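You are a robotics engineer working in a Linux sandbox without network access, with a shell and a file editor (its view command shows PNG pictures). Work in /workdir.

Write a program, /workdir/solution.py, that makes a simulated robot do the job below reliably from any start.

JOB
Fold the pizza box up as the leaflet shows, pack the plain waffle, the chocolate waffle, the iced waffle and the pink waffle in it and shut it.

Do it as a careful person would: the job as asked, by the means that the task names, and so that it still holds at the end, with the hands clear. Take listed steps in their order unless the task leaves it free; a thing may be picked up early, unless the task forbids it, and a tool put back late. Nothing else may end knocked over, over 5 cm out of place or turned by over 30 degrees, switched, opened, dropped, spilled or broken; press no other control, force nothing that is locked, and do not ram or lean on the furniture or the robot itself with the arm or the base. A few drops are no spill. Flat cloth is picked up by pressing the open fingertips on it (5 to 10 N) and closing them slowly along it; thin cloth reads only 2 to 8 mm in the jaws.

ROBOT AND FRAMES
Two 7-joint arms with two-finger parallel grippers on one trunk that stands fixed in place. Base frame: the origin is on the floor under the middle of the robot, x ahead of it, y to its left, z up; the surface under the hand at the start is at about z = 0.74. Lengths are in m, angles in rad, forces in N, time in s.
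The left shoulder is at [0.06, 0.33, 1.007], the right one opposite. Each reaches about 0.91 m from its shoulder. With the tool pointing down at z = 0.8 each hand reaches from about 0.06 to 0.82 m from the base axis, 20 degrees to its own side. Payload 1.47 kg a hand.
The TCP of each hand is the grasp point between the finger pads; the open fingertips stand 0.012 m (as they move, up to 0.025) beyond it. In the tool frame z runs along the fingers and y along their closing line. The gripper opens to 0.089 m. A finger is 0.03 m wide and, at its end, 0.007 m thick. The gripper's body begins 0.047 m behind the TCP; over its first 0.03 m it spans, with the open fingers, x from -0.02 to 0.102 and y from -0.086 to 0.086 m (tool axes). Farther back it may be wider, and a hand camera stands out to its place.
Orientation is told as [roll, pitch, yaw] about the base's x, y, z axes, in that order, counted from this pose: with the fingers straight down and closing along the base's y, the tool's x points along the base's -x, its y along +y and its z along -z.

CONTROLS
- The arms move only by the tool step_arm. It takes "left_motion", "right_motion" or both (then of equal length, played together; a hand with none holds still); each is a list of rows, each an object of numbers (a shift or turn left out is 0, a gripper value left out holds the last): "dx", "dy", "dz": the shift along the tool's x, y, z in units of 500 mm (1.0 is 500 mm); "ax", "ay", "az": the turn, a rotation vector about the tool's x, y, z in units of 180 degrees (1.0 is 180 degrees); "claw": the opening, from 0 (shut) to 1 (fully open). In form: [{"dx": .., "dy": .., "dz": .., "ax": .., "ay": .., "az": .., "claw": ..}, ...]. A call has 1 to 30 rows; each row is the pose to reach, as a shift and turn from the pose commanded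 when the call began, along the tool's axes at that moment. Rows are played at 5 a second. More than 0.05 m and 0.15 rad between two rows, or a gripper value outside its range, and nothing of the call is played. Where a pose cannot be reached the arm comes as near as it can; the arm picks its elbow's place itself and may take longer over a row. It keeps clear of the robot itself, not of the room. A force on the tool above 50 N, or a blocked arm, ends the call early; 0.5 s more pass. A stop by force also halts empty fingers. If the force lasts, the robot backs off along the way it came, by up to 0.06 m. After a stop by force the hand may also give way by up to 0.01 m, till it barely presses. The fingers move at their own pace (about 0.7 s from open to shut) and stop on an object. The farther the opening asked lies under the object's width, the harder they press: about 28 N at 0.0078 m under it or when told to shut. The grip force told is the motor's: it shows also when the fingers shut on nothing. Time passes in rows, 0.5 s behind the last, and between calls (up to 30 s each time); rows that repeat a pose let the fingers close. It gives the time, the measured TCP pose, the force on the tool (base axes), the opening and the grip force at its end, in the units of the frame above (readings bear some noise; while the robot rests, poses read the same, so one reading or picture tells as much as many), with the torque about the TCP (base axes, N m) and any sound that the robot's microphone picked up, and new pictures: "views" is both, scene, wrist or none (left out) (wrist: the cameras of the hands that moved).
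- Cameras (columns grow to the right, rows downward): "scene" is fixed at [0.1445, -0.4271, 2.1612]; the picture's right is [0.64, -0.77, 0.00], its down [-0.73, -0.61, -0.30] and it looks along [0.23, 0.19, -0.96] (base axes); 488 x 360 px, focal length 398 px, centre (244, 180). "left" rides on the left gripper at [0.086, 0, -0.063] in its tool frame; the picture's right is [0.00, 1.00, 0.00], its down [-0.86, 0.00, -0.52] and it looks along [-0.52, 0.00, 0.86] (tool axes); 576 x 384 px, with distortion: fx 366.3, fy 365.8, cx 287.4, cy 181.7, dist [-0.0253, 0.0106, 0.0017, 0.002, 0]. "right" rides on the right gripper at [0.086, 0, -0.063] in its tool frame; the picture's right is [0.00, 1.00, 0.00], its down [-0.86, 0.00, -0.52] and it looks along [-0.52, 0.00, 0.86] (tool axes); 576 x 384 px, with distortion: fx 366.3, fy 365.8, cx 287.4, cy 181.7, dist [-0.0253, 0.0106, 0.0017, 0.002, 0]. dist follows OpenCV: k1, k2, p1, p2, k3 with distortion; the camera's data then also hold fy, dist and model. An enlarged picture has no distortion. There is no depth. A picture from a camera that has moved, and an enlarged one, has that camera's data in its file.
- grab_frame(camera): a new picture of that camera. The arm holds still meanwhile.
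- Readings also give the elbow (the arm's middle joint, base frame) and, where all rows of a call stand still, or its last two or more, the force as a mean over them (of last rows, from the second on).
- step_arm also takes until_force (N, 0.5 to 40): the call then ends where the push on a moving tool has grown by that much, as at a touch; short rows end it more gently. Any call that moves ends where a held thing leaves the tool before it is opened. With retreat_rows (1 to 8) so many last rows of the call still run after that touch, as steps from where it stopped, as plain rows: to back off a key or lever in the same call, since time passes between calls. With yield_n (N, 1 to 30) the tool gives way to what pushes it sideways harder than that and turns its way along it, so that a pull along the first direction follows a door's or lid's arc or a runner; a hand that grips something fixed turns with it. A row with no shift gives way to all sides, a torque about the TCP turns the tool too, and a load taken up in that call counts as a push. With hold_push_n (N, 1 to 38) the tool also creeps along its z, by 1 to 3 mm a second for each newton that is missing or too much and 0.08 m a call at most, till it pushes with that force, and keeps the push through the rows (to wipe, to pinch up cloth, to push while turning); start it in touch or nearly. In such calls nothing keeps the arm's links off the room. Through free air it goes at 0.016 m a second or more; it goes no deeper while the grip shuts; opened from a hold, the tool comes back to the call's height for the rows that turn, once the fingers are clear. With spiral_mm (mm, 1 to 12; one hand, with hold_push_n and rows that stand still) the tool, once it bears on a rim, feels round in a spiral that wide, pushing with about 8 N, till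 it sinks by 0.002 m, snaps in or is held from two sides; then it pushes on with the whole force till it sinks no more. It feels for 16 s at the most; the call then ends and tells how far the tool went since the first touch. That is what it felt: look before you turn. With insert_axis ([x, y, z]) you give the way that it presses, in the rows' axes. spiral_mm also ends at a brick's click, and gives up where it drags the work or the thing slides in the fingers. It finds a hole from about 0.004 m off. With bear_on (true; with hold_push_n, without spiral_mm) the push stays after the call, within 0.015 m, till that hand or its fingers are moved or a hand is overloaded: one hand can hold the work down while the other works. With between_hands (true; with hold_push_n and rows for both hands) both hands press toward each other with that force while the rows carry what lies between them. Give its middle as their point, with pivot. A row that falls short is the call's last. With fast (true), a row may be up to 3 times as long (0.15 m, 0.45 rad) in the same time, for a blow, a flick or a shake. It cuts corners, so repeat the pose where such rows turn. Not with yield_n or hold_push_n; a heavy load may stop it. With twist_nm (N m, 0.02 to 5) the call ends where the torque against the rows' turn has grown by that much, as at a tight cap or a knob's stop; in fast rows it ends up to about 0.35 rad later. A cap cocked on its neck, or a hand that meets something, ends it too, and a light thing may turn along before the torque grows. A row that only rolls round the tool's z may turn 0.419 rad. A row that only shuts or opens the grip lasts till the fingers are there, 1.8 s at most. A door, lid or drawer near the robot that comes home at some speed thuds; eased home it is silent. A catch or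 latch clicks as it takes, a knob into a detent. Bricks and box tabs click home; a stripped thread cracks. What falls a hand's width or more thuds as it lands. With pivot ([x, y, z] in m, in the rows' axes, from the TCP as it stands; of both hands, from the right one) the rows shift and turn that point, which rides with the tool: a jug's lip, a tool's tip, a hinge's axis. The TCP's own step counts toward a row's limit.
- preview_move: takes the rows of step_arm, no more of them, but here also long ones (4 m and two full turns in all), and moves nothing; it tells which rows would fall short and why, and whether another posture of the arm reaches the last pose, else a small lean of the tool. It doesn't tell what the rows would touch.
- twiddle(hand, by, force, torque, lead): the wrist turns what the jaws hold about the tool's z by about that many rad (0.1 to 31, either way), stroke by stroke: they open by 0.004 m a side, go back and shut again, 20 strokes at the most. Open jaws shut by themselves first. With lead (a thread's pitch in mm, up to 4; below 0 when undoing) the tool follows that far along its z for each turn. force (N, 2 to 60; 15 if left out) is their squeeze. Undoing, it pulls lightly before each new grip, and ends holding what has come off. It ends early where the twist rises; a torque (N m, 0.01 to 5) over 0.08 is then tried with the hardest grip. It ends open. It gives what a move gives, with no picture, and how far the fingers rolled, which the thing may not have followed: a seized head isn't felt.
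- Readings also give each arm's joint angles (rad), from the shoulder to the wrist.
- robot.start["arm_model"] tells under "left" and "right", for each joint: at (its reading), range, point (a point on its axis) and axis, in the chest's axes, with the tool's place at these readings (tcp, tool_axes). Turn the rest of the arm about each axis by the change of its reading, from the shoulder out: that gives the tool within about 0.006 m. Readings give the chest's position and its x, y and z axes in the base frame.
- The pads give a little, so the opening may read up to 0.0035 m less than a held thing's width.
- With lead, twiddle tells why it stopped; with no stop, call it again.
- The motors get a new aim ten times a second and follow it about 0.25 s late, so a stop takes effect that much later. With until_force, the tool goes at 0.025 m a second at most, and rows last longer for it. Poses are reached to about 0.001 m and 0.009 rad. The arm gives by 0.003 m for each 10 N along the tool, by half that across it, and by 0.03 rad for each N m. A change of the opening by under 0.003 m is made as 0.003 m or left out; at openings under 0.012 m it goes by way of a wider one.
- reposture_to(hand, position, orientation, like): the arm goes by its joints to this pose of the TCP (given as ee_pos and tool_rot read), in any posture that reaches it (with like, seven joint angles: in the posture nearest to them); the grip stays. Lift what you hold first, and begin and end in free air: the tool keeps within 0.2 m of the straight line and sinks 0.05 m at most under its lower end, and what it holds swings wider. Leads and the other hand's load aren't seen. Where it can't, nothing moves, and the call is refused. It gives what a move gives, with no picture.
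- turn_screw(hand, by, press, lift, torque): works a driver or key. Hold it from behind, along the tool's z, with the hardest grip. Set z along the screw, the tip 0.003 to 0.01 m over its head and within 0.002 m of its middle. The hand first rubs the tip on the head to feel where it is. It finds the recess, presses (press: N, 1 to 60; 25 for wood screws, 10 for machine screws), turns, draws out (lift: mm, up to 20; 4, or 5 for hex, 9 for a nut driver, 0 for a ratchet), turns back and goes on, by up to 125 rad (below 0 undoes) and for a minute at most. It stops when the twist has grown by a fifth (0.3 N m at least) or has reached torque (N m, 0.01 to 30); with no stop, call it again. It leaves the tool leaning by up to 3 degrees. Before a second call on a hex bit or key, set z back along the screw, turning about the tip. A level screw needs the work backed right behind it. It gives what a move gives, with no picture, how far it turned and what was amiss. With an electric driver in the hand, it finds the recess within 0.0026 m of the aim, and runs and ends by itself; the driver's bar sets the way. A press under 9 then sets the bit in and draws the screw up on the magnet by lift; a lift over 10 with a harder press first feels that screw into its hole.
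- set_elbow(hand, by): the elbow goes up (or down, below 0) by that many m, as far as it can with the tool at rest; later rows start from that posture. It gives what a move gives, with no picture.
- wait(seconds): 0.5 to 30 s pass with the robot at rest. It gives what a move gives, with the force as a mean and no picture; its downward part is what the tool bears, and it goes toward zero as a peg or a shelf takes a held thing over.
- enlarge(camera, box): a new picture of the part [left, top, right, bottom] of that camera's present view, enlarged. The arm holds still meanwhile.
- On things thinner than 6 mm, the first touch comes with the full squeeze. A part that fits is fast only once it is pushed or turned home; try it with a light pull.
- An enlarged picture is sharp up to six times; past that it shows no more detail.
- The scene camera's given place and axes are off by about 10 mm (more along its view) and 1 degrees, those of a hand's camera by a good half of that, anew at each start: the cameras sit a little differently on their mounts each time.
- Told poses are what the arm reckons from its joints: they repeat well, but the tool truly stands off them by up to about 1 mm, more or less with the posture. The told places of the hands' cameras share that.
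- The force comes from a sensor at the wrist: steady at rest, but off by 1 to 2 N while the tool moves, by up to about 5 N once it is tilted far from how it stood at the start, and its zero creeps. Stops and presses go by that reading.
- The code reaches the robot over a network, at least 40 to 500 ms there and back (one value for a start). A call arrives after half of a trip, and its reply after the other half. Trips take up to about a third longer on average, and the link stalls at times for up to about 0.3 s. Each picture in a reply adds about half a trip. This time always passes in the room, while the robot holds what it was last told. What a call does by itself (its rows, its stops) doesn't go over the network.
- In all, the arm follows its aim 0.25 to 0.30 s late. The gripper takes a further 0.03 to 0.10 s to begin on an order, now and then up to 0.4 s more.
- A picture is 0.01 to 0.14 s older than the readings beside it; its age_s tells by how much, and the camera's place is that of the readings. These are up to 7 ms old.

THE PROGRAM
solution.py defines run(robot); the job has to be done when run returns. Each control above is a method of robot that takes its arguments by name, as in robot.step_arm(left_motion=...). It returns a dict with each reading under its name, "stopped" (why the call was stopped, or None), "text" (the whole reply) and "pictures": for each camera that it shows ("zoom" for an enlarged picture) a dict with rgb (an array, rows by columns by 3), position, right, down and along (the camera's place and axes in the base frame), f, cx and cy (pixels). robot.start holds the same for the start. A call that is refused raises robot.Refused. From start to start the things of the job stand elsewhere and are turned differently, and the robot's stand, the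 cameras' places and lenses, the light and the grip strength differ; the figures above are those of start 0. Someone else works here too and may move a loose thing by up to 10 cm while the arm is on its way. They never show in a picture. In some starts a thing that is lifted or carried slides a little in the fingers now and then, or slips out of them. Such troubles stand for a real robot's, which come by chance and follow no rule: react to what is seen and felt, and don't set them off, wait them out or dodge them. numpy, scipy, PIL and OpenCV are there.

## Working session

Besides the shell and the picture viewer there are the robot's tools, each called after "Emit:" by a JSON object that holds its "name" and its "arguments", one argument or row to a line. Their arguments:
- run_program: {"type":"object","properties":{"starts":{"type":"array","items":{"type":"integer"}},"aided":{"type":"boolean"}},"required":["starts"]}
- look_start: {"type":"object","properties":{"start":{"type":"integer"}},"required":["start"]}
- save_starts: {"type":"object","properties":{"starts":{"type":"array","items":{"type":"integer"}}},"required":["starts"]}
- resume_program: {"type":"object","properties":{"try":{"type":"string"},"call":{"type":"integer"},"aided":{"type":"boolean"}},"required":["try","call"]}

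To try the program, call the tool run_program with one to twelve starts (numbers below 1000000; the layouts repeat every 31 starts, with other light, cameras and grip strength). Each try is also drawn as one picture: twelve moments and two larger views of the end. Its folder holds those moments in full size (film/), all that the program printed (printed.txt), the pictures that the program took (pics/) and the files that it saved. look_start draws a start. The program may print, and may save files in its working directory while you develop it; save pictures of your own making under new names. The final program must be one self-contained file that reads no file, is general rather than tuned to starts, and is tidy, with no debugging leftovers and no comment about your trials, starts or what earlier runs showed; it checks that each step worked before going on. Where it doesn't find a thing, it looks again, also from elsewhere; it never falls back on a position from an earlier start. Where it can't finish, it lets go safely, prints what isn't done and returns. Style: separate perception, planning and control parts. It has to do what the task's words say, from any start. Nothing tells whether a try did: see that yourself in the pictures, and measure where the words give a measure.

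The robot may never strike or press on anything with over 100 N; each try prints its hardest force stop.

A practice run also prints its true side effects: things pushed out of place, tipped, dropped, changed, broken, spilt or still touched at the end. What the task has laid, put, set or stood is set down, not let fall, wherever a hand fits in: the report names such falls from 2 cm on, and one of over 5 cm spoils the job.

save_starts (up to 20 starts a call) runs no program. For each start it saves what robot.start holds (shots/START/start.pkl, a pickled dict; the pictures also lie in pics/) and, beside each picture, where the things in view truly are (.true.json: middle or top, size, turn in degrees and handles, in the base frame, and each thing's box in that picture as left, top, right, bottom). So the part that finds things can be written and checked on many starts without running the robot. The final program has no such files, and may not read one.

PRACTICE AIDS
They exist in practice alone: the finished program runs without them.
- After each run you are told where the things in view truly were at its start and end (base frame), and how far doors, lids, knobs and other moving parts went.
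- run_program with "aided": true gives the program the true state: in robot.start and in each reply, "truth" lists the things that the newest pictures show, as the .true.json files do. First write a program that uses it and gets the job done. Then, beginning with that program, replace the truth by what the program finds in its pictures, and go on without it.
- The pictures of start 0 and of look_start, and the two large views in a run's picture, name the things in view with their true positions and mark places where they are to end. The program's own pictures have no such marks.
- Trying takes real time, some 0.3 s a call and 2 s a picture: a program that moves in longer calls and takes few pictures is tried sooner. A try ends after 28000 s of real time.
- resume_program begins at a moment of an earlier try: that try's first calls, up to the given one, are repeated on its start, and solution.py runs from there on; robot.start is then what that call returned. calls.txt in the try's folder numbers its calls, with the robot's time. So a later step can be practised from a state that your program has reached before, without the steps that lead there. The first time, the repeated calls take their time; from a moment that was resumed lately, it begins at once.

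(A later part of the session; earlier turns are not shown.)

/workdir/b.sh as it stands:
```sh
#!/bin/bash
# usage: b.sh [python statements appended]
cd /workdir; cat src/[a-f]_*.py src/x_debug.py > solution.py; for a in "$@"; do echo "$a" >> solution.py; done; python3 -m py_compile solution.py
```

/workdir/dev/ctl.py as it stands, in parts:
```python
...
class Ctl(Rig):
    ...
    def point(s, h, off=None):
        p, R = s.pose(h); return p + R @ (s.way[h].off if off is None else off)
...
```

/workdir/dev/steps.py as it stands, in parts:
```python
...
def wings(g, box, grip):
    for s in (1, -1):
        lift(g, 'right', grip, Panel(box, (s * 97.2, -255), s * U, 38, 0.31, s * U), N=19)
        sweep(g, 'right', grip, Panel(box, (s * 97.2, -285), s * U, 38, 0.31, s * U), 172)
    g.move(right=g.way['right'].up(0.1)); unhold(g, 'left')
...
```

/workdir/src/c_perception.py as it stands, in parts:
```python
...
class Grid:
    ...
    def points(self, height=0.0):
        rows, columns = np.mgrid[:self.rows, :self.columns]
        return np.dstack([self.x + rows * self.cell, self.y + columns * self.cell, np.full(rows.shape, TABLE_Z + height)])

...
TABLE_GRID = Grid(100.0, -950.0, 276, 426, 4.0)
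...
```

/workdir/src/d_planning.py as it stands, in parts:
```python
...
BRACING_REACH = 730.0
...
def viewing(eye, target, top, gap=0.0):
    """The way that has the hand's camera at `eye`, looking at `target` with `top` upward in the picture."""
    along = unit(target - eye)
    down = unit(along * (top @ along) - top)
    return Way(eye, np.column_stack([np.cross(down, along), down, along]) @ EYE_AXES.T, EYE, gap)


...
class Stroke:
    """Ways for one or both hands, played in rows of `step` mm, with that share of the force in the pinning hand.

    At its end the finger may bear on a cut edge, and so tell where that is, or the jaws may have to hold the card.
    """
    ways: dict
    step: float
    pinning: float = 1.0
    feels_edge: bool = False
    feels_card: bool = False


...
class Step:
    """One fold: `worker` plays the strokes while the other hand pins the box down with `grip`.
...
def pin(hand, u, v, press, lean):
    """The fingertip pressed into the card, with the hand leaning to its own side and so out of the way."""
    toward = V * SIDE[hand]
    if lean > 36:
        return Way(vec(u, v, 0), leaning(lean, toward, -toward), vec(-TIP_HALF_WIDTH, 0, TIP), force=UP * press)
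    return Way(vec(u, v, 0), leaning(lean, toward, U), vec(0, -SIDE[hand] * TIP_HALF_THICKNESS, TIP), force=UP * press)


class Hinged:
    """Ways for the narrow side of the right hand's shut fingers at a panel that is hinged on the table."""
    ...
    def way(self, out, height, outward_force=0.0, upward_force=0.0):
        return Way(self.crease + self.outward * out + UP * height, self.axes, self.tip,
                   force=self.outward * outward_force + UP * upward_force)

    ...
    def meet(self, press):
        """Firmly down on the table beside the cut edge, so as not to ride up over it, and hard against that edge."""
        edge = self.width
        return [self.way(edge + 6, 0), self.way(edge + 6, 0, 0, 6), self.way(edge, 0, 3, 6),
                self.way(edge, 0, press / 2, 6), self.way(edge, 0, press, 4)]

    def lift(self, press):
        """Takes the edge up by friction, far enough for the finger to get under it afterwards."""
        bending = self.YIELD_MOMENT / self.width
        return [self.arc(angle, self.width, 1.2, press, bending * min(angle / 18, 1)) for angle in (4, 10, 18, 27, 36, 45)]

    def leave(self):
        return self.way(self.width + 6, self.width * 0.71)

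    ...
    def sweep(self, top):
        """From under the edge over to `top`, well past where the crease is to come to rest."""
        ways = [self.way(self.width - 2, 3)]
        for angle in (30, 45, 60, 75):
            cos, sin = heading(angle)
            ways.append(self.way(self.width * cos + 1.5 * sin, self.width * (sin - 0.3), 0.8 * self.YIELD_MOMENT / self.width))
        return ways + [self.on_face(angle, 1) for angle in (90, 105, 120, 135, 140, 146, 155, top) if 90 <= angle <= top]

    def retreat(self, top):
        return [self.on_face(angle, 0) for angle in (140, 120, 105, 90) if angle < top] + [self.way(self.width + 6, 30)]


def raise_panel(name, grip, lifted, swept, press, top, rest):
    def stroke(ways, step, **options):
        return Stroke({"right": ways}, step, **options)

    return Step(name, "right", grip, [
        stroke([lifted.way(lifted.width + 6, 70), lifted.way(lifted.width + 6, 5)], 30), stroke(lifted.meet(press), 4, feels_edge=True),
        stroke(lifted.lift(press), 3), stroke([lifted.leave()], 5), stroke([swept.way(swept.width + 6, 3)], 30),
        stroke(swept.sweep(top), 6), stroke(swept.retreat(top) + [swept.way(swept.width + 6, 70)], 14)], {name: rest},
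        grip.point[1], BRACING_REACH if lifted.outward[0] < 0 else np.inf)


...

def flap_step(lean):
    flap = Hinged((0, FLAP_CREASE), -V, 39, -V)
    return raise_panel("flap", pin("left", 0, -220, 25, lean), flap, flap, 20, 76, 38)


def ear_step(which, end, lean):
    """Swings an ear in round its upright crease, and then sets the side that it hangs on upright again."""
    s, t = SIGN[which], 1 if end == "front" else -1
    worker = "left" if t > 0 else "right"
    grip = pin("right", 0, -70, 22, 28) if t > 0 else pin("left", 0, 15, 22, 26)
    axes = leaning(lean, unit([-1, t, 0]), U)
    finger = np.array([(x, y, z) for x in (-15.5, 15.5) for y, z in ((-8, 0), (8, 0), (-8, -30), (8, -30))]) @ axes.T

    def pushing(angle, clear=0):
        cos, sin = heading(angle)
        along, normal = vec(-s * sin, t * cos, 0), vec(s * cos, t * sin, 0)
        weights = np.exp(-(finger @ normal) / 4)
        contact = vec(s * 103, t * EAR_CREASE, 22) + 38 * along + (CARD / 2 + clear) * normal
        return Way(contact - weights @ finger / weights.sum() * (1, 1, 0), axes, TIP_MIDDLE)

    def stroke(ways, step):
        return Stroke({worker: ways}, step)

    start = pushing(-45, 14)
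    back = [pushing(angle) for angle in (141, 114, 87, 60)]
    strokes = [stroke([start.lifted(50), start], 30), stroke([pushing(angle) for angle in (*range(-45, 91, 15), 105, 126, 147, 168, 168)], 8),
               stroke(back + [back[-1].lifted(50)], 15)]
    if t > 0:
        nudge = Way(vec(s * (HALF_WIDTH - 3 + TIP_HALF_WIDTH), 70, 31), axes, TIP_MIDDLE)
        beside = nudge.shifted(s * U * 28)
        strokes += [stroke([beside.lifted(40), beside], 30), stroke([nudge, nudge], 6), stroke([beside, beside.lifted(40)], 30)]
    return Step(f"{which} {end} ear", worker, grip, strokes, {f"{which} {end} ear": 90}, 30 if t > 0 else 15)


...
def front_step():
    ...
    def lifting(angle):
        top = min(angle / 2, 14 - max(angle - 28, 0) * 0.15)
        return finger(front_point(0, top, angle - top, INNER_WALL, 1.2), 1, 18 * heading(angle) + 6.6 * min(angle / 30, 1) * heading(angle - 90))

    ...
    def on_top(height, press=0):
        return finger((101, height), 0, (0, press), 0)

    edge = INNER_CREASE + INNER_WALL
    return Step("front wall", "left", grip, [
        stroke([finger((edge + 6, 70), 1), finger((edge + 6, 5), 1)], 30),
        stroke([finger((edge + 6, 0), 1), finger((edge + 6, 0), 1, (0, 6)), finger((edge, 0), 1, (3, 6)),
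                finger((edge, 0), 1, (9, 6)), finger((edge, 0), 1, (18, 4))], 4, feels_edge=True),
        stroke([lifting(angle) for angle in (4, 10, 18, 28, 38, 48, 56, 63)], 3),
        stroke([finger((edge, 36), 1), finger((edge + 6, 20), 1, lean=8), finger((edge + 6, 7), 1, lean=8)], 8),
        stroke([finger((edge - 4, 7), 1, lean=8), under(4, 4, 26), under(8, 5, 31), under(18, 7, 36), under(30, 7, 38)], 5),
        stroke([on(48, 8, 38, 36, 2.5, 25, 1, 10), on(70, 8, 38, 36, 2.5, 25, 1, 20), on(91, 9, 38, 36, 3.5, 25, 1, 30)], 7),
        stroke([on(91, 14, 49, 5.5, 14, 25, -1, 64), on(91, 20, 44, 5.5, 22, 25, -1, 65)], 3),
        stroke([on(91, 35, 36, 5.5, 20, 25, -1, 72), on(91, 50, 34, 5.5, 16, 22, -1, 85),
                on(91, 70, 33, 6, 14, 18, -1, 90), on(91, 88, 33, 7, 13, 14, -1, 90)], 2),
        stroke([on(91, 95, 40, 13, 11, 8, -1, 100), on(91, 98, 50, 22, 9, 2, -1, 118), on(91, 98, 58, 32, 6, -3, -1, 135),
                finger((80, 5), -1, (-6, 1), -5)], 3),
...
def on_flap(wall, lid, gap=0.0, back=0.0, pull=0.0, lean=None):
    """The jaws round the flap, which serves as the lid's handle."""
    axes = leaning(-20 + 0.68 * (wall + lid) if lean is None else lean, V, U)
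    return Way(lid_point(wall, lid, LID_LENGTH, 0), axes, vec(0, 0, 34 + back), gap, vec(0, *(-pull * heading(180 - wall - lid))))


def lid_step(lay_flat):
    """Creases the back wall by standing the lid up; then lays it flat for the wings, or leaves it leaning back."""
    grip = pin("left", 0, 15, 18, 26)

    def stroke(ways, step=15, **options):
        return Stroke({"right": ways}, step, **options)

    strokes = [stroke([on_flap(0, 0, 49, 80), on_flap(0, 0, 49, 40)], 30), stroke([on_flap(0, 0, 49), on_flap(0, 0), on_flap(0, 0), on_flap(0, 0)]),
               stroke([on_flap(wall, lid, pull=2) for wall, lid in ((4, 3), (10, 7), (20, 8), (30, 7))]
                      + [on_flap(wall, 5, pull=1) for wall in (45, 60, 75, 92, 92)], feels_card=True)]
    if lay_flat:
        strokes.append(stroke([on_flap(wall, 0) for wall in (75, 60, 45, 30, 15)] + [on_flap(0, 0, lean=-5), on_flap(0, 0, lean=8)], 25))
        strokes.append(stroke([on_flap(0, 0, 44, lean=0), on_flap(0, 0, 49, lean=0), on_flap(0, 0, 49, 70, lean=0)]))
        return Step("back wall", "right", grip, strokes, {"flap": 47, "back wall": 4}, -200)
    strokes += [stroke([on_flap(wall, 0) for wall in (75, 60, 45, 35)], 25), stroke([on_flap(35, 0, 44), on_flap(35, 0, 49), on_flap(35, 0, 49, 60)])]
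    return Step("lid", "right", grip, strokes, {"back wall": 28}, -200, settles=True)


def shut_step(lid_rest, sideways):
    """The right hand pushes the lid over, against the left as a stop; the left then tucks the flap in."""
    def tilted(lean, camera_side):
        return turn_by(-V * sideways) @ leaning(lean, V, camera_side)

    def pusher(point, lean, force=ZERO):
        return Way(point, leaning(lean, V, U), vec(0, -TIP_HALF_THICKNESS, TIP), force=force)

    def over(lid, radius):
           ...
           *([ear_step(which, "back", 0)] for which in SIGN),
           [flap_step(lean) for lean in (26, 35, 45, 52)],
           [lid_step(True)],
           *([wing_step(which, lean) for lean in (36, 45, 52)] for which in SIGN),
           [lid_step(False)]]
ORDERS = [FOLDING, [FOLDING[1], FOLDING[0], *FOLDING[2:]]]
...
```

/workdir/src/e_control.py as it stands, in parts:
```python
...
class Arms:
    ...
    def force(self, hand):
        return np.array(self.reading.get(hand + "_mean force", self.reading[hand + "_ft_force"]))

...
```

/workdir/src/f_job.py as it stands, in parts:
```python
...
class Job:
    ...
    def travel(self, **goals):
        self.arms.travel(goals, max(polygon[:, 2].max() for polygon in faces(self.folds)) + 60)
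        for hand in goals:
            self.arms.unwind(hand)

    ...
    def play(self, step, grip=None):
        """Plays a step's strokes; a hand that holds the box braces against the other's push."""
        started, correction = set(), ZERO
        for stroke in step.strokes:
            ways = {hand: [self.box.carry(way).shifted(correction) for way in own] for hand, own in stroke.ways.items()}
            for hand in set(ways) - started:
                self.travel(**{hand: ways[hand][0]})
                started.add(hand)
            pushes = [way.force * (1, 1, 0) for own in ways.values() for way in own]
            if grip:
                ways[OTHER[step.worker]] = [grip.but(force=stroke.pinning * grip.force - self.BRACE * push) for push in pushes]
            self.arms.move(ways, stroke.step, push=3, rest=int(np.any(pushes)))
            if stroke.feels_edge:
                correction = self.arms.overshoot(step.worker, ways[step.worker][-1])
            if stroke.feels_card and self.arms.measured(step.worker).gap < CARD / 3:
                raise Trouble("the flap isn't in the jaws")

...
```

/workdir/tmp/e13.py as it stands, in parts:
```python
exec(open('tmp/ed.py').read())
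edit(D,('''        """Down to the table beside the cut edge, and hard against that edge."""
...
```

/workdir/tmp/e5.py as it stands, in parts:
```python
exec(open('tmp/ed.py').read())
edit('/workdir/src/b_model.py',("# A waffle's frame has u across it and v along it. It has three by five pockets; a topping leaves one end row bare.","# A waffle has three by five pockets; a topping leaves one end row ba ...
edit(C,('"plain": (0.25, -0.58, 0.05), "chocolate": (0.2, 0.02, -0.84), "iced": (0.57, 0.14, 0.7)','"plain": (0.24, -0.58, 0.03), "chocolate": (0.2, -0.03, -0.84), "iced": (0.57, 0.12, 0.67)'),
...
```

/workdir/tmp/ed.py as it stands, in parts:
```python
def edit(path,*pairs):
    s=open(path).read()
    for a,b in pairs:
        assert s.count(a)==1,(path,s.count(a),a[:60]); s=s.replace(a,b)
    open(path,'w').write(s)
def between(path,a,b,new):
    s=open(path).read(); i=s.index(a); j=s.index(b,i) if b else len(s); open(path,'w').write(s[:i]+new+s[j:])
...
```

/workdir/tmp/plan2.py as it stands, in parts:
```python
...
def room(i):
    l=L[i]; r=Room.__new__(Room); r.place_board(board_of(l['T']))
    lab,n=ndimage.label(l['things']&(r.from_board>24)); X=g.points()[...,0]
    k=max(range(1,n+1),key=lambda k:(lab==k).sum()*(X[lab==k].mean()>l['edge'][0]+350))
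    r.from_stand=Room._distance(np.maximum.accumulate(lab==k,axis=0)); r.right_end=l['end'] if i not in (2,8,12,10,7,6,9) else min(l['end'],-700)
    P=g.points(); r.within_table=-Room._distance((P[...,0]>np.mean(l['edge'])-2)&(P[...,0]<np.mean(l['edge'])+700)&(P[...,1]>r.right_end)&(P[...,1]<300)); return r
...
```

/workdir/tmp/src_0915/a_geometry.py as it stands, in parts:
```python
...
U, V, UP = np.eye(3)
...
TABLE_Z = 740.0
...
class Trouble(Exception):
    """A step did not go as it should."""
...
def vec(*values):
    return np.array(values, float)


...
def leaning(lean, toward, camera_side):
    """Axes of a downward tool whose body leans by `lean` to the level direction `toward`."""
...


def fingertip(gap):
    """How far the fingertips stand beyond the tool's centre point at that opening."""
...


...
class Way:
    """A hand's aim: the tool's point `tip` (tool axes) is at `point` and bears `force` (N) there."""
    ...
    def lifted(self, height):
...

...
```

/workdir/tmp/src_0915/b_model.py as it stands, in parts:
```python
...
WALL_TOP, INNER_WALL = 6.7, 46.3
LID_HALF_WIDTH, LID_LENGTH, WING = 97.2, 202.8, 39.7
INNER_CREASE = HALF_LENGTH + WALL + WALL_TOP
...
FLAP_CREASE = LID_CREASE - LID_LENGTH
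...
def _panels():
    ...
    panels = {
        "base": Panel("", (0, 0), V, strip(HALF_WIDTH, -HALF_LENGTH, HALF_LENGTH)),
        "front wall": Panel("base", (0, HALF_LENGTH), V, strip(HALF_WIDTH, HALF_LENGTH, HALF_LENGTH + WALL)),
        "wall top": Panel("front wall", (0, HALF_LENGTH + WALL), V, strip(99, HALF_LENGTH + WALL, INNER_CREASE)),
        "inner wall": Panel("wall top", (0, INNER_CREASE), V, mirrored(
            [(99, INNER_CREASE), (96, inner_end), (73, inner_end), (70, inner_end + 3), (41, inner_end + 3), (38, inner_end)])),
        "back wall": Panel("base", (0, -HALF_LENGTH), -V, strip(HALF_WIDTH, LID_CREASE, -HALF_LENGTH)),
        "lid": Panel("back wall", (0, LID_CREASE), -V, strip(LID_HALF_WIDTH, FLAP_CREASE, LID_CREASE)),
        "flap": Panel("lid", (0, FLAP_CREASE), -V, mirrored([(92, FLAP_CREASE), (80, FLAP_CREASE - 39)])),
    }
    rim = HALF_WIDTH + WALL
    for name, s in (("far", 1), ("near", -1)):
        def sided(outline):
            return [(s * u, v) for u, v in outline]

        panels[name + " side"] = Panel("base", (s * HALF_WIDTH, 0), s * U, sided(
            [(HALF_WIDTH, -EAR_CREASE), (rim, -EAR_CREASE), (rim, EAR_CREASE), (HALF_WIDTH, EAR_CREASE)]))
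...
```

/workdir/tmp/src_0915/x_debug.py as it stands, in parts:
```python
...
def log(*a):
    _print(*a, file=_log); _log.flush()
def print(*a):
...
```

```bash
cd /workdir; for r in runs/085_* runs/086_*; do grep -m1 -o "agr [0-9.]*" $r/log.txt; done | sort | tr '\n' ' '; echo; which black autopep8 yapf ruff flake8 pyflakes pylint 2>/dev/null; for w in 110 120 130 140; do echo $w $(cat src/[a-f]_*.py | awk -v w=$w 'length>w' | wc -l); done; ls pics tmp/*.png dev | head -60; grep -il leaflet runs/0[0-1]*/solution.py | head
```

```text
agr 0.74 agr 0.79 agr 0.80 agr 0.84 agr 0.84 agr 0.85 agr 0.85 agr 0.88 agr 0.89 agr 0.90 agr 0.90 agr 0.90 agr 0.90 agr 0.91 agr 0.92 agr 0.92 agr 0.92 agr 0.93 agr 0.93 agr 0.93 agr 0.93 agr 0.93 agr 0.94 agr 0.96 
110 155
120 88
130 43
140 23
tmp/a.png
tmp/b.png
tmp/m0.png
tmp/m1.png
tmp/m2.png
tmp/o.png

dev:
base.py
ctl.py
e1.py
e10.py
e2.py
e3.py
e4.py
e5.py
e6.py
e7.py
e8.py
e9.py
kin.py
main.py
steps.py
tail.py

pics:
```

```bash
cd /workdir; ls runs | head -12; for r in runs/00[0-5]*; do echo $r $(ls $r/pics 2>/dev/null | grep -c zoom); done; ls runs/*/pics/*zoom*.png 2>/dev/null | head -12
```

```text
004_start9
005_start21
006_start21
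007_start21
008_start21
009_start21
010_start21
011_start21
012_start21
013_start21
014_start21
015_start21
runs/004_start9 0
runs/005_start21 0
```

```bash
cd /workdir; cat > tmp/t1.py <<'E'
RESUME='/workdir/runs/086_start1145/state_0.pkl'
def TEST(job):
    g=TABLE_GRID.points()[job.room.from_stand<0]; x=g[:,0].min(); y=g[g[:,0]<x+150][:,1].mean(); log(x,y)
    job.travel(right=viewing(vec(x-230,y,TABLE_Z+430),vec(x+90,y,TABLE_Z+170),UP))
    SPY.grab_frame(camera='right'); SPY.enlarge(camera='right',box=[60,0,516,200]); SPY.enlarge(camera='right',box=[60,140,516,340])
E
./b.sh "$(cat tmp/t1.py)"
```

```text
(no output)
```

Emit:
{"name": "resume_program", "arguments": {
  "try": "086_start1145",
  "call": 38
}}

```text
start 1145: the program ran to its end; ended at 74 s after 4 calls; force stops 0; side effects: none; picture: runs/092_start1145/film.png
truly, at the start (base frame, m): pizza box middle [0.593, -0.23, 0.741], turned 168.0 degrees; plain waffle middle [0.807, 0.191, 0.757], turned 92.0 degrees; pizza box inside top [0.593, -0.231, 0.743], turned 168.0 degrees; chocolate waffle middle [0.805, 0.103, 0.757], turned 87.0 degrees; iced waffle middle [0.682, 0.194, 0.757], turned 85.0 degrees; pink waffle middle [0.68, 0.106, 0.757], turned 91.0 degrees; pizza box right front ear middle [0.499, -0.074, 0.741], turned to -0.0 degrees (shut 90.0, open 0.0); pizza box right side middle [0.47, -0.203, 0.741], turned to 0.0 degrees (shut 90.0, open 0.0); pizza box front wall middle [0.621, -0.102, 0.741], turned to -0.0 degrees (shut 90.0, open 0.0); pizza box wall top middle [0.627, -0.075, 0.741], turned to 0.0 degrees (shut 90.0, open 0.0); pizza box inner wall middle [0.632, -0.049, 0.741], turned to 0.0 degrees (shut 90.0, open 0.0); pizza box right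 back ear middle [0.443, -0.33, 0.741], turned to 0.0 degrees (shut 90.0, open 0.0); pizza box back wall middle [0.565, -0.358, 0.741], turned to -0.0 degrees (shut 90.0, open 0.0); waffle board middle [0.744, 0.149, 0.744], turned 89.0 degrees; pizza box left front ear middle [0.744, -0.127, 0.741], turned to -0.0 degrees (shut 90.0, open 0.0); pizza box left side middle [0.716, -0.256, 0.741], turned to 0.0 degrees (shut 90.0, open 0.0)
truly, at the end (base frame, m): pizza box middle [0.593, -0.23, 0.741], turned 168.0 degrees; plain waffle middle [0.807, 0.191, 0.757], turned 92.0 degrees; pizza box inside top [0.593, -0.231, 0.743], turned 168.0 degrees; chocolate waffle middle [0.805, 0.103, 0.757], turned 87.0 degrees; iced waffle middle [0.682, 0.194, 0.757], turned 85.0 degrees; pink waffle middle [0.68, 0.106, 0.757], turned 91.0 degrees; pizza box left side middle [0.716, -0.256, 0.741], turned to 0.0 degrees (shut 90.0, open 0.0); pizza box left front ear middle [0.744, -0.127, 0.741], turned to -0.0 degrees (shut 90.0, open 0.0); pizza box front wall middle [0.621, -0.102, 0.741], turned to -0.0 degrees (shut 90.0, open 0.0); pizza box wall top middle [0.627, -0.075, 0.741], turned to 0.0 degrees (shut 90.0, open 0.0); pizza box leaflet middle [0.975, -0.244, 0.873], turned -98.0 degrees; pizza box right side middle [0.47, -0.203, 0.741], turned to 0.0 degrees (shut 90.0, open 0.0); pizza box inner wall middle [0.632, -0.049, 0.741], turned to 0.0 degrees (shut 90.0, open 0.0); pizza box left lid wing middle [0.651, -0.508, 0.741], turned to 0.0 degrees (shut 90.0, open 0.0); pizza box right front ear middle [0.499, -0.074, 0.741], turned to -0.0 degrees (shut 90.0, open 0.0); pizza box lid middle [0.539, -0.48, 0.741], turned to 0.0 degrees (shut 90.0, open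 0.0)
truly, parts that move: pizza box right front ear turns from 90 (shut) to 0 (open) degrees: -0 at the start, -0 to -0 on the way, -0 at the end; pizza box right side turns from 90 (shut) to 0 (open) degrees: 0 at the start, 0 to 0 on the way, 0 at the end; pizza box front wall turns from 90 (shut) to 0 (open) degrees: -0 at the start, -0 to -0 on the way, -0 at the end; pizza box wall top turns from 90 (shut) to 0 (open) degrees: 0 at the start, 0 to 0 on the way, 0 at the end; pizza box inner wall turns from 90 (shut) to 0 (open) degrees: 0 at the start, 0 to 0 on the way, 0 at the end; pizza box right back ear turns from 90 (shut) to 0 (open) degrees: 0 at the start, 0 to 0 on the way, 0 at the end; pizza box back wall turns from 90 (shut) to 0 (open) degrees: -0 at the start, -0 to -0 on the way, -0 at the end; pizza box left front ear turns from 90 (shut) to 0 (open) degrees: -0 at the start, -0 to -0 on the way, -0 at the end
```

```bash
cd /workdir; r=$(ls -d runs/* | tail -1); cat $r/log.txt | head; ls $r/pics/*.png; python3 - <<E
import cv2,glob,numpy as np
P=sorted(glob.glob('$r/pics/*.png'))[-3:]
ims=[cv2.imread(p) for p in P]; print([i.shape for i in ims])
cv2.imwrite('tmp/a.png',np.vstack([cv2.resize(i,(1400,int(1400*i.shape[0]/i.shape[1])),interpolation=cv2.INTER_CUBIC) for i in ims[:1]]))
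E
```

```text
852.0 -256.2006116207951
end 72.5 
runs/092_start1145/pics/049_scene.png
runs/092_start1145/pics/052_right.png
runs/092_start1145/pics/053_zoom.png
runs/092_start1145/pics/054_zoom.png
[(384, 576, 3), (384, 576, 3), (384, 576, 3)]
```

View /workdir/tmp/a.png

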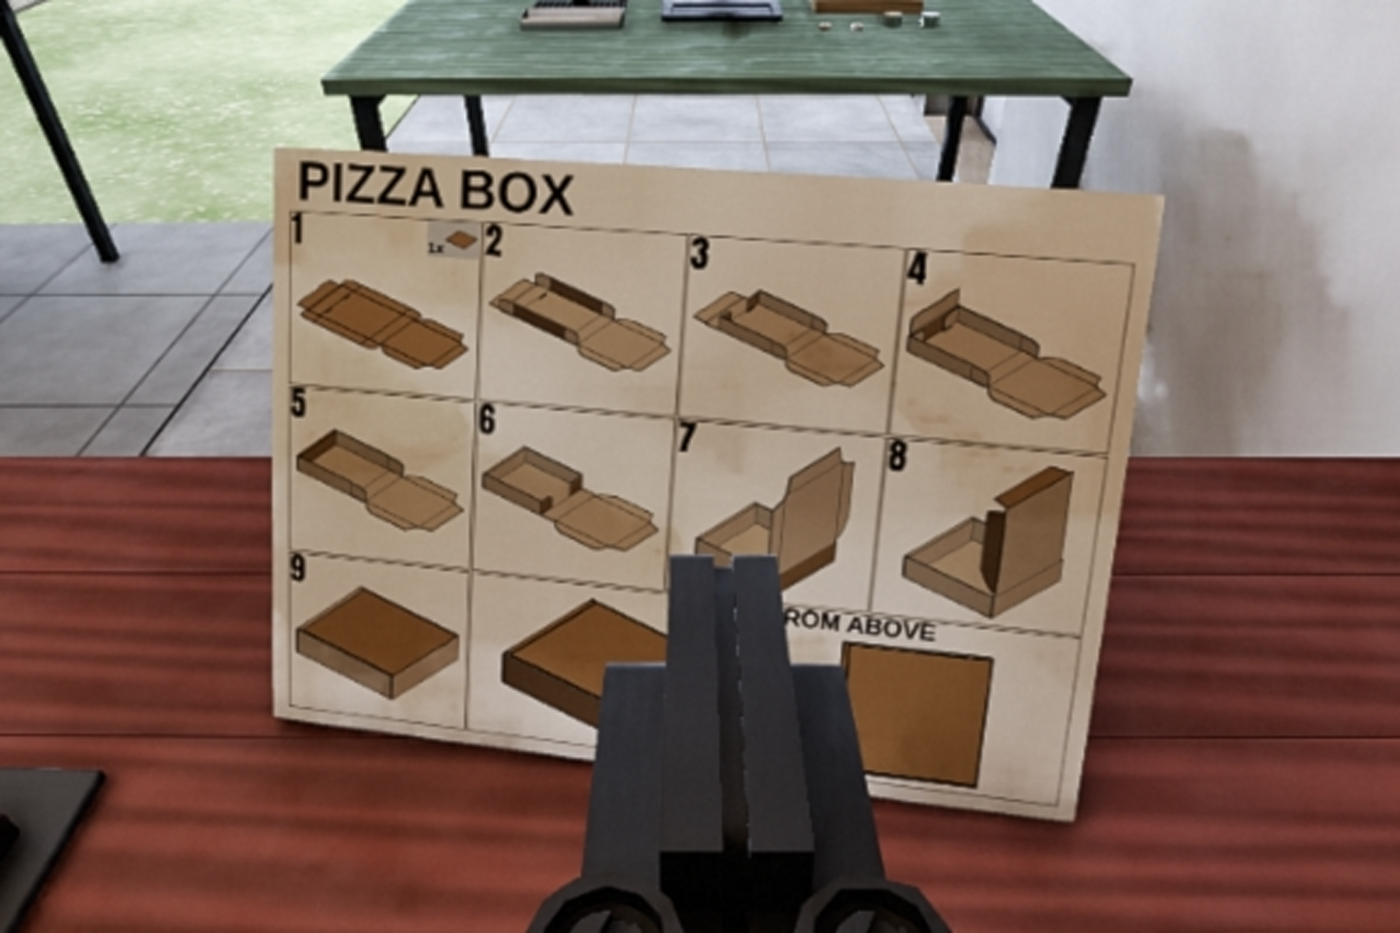

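```bash
cd /workdir; rm -rf tmp/src_1130; cp -r src tmp/src_1130; cat tmp/plan2.py; cat > tmp/e14.py <<'E'
exec(open('tmp/ed.py').read())
edit(D,('''    At its end the finger may bear on a cut edge, and so tell where that is, or the jaws may have to hold the card.
''','''    At its end the finger may tell by feel where a cut edge is, may have to bear that edge, or the jaws may have to hold the card.
'''),
('''    feels_edge: bool = False
''','''    feels_edge: bool = False
    bears_edge: bool = False
'''),
('''    def lift(self, press):''','''    def lift(self, press, top):'''),
('for angle in (4, 10, 18, 27, 36, 45)]','for angle in (4, 10, 18, 27, 36, top)]'),
('stroke([lifting(angle) for angle in (4, 10, 18, 28, 38, 48, 56, 63)], 3),','stroke([lifting(angle) for angle in (4, 10, 18, 28, 38, 48, 56, 63)], 3, bears_edge=True),'))
between(D,'def raise_panel(','SIGN = ','''def right_stroke(ways, step, **options):
    return Stroke({"right": ways}, step, **options)


def tipping_up(panel, press, top=45):
    """The strokes that leave a flat panel's edge standing off the table."""
    return [right_stroke([panel.way(panel.width + 6, 70), panel.way(panel.width + 6, 5)], 30),
            right_stroke(panel.meet(press), 4, feels_edge=True),
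            right_stroke(panel.lift(press, top), 3, bears_edge=True),
            right_stroke([panel.leave()], 5)]


def raise_panel(name, grip, lifted, swept, press, top, rest):
    """Tips a panel up and sweeps it over to `top`, from where it springs back to `rest`."""
    strokes = tipping_up(lifted, press) + [right_stroke([swept.way(swept.width + 6, 3)], 30), right_stroke(swept.sweep(top), 6),
                                           right_stroke(swept.retreat(top) + [swept.way(swept.width + 6, 70)], 14)]
    return Step(name, "right", grip, strokes, {name: rest}, grip.point[1], BRACING_REACH if lifted.outward[0] < 0 else np.inf)


''')
between(D,'def flap_step(','def ear_step(','''def lid_edge_step(lean):
    """Tips the flap up just enough for a finger to get under the lid; it is folded later, with the wings."""
    flap = Hinged((0, FLAP_CREASE), -V, FLAP, -V)
    strokes = tipping_up(flap, 20, 42) + [right_stroke([flap.way(FLAP + 6, 70)], 30)]
    return Step("lid's edge", "right", pin("left", 0, -220, 25, lean), strokes, {"flap": 17}, -120)


''')
between(D,'def lid_step(','def shut_step(','''def back_wall_step():
    """Takes the lid by its edge and stands the back wall up. Then lays the lid down for the wings, folding the flap on the way."""
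    def level(wall, lid, **options):
        return on_flap(wall, lid, lean=0.97 * (wall + lid) - 48, **options)

    def scooping(out, height):
        return Way(vec(0, FLAP_CREASE - out, height), leaning(-48, V, U), vec(0, 12, fingertip(24)), 24)

    return Step("back wall", "right", pin("left", 0, 15, 18, 26), [
        right_stroke([scooping(52, 60), scooping(52, 20)], 30),
        right_stroke([scooping(52, 6), scooping(20, 6), level(2, 1, gap=24)], 8),
        right_stroke([level(2, 1)] * 3 + [level(wall, lid, pull=2) for wall, lid in ((4, 3), (10, 7), (20, 8), (30, 7))]
                     + [level(wall, 5, pull=1) for wall in (45, 60, 75, 92, 92)], 15, feels_card=True),
        right_stroke([on_flap(wall, 0) for wall in (75, 60, 45, 30, 15)] + [on_flap(0, 0, lean=-5), on_flap(0, 0, lean=8)], 25),
        right_stroke([on_flap(0, 0, 44, lean=0), on_flap(0, 0, 49, lean=0), on_flap(0, 0, 49, 70, lean=0)], 15)],
        {"flap": 47, "back wall": 4}, -200)


def lid_step():
    """Stands the lid up again by its flap, and leaves it leaning back."""
    return Step("lid", "right", pin("left", 0, 15, 18, 26), [
        right_stroke([on_flap(0, 0, 49, 80), on_flap(0, 0, 49, 40)], 30),
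        right_stroke([on_flap(0, 0, 49)] + [on_flap(0, 0)] * 3, 15),
        right_stroke([on_flap(wall, lid, pull=2) for wall, lid in ((4, 3), (10, 7), (20, 8), (30, 7))]
                     + [on_flap(wall, 5, pull=1) for wall in (45, 60, 75, 92, 92)], 15, feels_card=True),
        right_stroke([on_flap(wall, 0) for wall in (75, 60, 45, 35)], 25),
        right_stroke([on_flap(35, 0, 44), on_flap(35, 0, 49), on_flap(35, 0, 49, 60)], 15)],
        {"back wall": 28}, -200, settles=True)


''')
edit(D,('[flap_step(lean) for','[lid_edge_step(lean) for'),('[lid_step(True)]','[back_wall_step()]'),('[lid_step(False)]','[lid_step()]'))
edit('/workdir/src/b_model.py',('LID_HALF_WIDTH, LID_LENGTH, WING = 97.2, 202.8, 39.7','LID_HALF_WIDTH, LID_LENGTH, WING, FLAP = 97.2, 202.8, 39.7, 39.0'),('FLAP_CREASE - 39)','FLAP_CREASE - FLAP)'))
edit(F,('''            if stroke.feels_card and''','''            if stroke.bears_edge and np.linalg.norm(self.arms.force(step.worker)[:2]) < 2.5:
                raise Trouble("the finger has slipped off the edge")
            if stroke.feels_card and'''))
E
python3 tmp/e14.py; grep -h "^== [78] " runs/086_start1130/log.txt runs/086_start1119/log.txt; ./b.sh "RESUME='/workdir/runs/086_start1130/state_7.pkl'; UNTIL=8; VERBOSE=True"
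```

```text
exec(open('tmp/lib.py').read())
L=pickle.load(open('tmp/layouts.pkl','rb')); g=TABLE_GRID
def board_of(T):
    if 'waffle board' in T: b=T['waffle board']; return Frame(b['centre'][0]*1000,b['centre'][1]*1000,b['yaw'])
    c=np.mean([T[n+' waffle']['centre'] for n in WAFFLES],0); return Frame(c[0]*1000,c[1]*1000,T['plain waffle']['yaw']-3)
def room(i):
    l=L[i]; r=Room.__new__(Room); r.place_board(board_of(l['T']))
    lab,n=ndimage.label(l['things']&(r.from_board>24)); X=g.points()[...,0]
    k=max(range(1,n+1),key=lambda k:(lab==k).sum()*(X[lab==k].mean()>l['edge'][0]+350))
    r.from_stand=Room._distance(np.maximum.accumulate(lab==k,axis=0)); r.right_end=l['end'] if i not in (2,8,12,10,7,6,9) else min(l['end'],-700)
    P=g.points(); r.within_table=-Room._distance((P[...,0]>np.mean(l['edge'])-2)&(P[...,0]<np.mean(l['edge'])+700)&(P[...,1]>r.right_end)&(P[...,1]<300)); return r
for i in map(int,sys.argv[1:]):
    t0=time.time(); r=room(i); f=Frame(*L[i]['box']); As=[Arranger(r,[*o,PACKING,SHUTTING]) for o in ORDERS]; A=min(As,key=lambda a:a.outlook(f)); t=f'{time.time()-t0:.0f}s {[round(float(a.outlook(f)),1) for a in As]}'
    for s in range(14):
        for _ in range(3):
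          w=A.drag(s,f,A.folds[s],False)
          if not w: break
          if w:
            f=w[1][-1]; t+=f' ->{"2" if "left" in w[0] else "F" if w[0]["right"].point[0]>0 else ""}({f.x:.0f},{f.y:.0f},{f.turn:.0f})'
        st=A.form(s,f); k=[x is st for x in A.stages[s]].index(True); m=A.margins(st,A.folds[s],Stands([f]))[0]; t+=f' {min(m,99):.0f}'+"'"*k
        if s==12: fp=f
    W={n:Waffle(Frame(w['centre'][0]*1000,w['centre'][1]*1000,w['yaw']),8) for n in WAFFLES for w in [L[i]['T'][n+' waffle']]}
    t0=time.time(); P=Packer(r,fp,W); pl=[P.plan(WAFFLES,k) for k in (0,90)]; t+=f' | {[round(float(p[0]),1) for p in pl]} {time.time()-t0:.0f}s'
    if min(p[0] for p in pl)>=20:
        for n in WAFFLES:
            try: c=P.relay(n); t+=f' {c.lean}{"L" if c.endwise else "W"}'
            except Trouble as e: t+=f' {e}'
    print(i,t,flush=True)
== 7 call 182 t=399 
== 8 call 211 t=464 FL=37
== 7 call 209 t=484 
== 8 call 238 t=554 FL=37
```

```bash
cd /workdir; wc -l src/*.py; cat b.sh; cat mk.sh; tail -5 solution.py; ls runs | tail -20
```

```text
   158 src/a_geometry.py
   100 src/b_model.py
   431 src/c_perception.py
   629 src/d_planning.py
   238 src/e_control.py
   411 src/f_job.py
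    29 src/t_survey.py
   110 src/x_debug.py
  2106 total
#!/bin/bash
# usage: b.sh [python statements appended]
cd /workdir; cat src/[a-f]_*.py src/x_debug.py > solution.py; for a in "$@"; do echo "$a" >> solution.py; done; python3 -m py_compile solution.py
#!/bin/bash
cd /workdir; cat "$@" > solution.py; python3 -m py_compile solution.py
    except Exception:
        log(_tb.format_exc()[-900:])
    finally:
        log('end', SPY.t, SPY.angles())
RESUME='/workdir/runs/086_start1130/state_7.pkl'; UNTIL=8; VERBOSE=True
085_start1112
085_start1115
086_start1119
086_start1121
086_start1122
086_start1124
086_start1125
086_start1130
086_start1132
086_start1137
086_start1140
086_start1141
086_start1144
086_start1145
087_start1145
088_start1145
089_start1145
090_start1125
091_start1125
092_start1145
```

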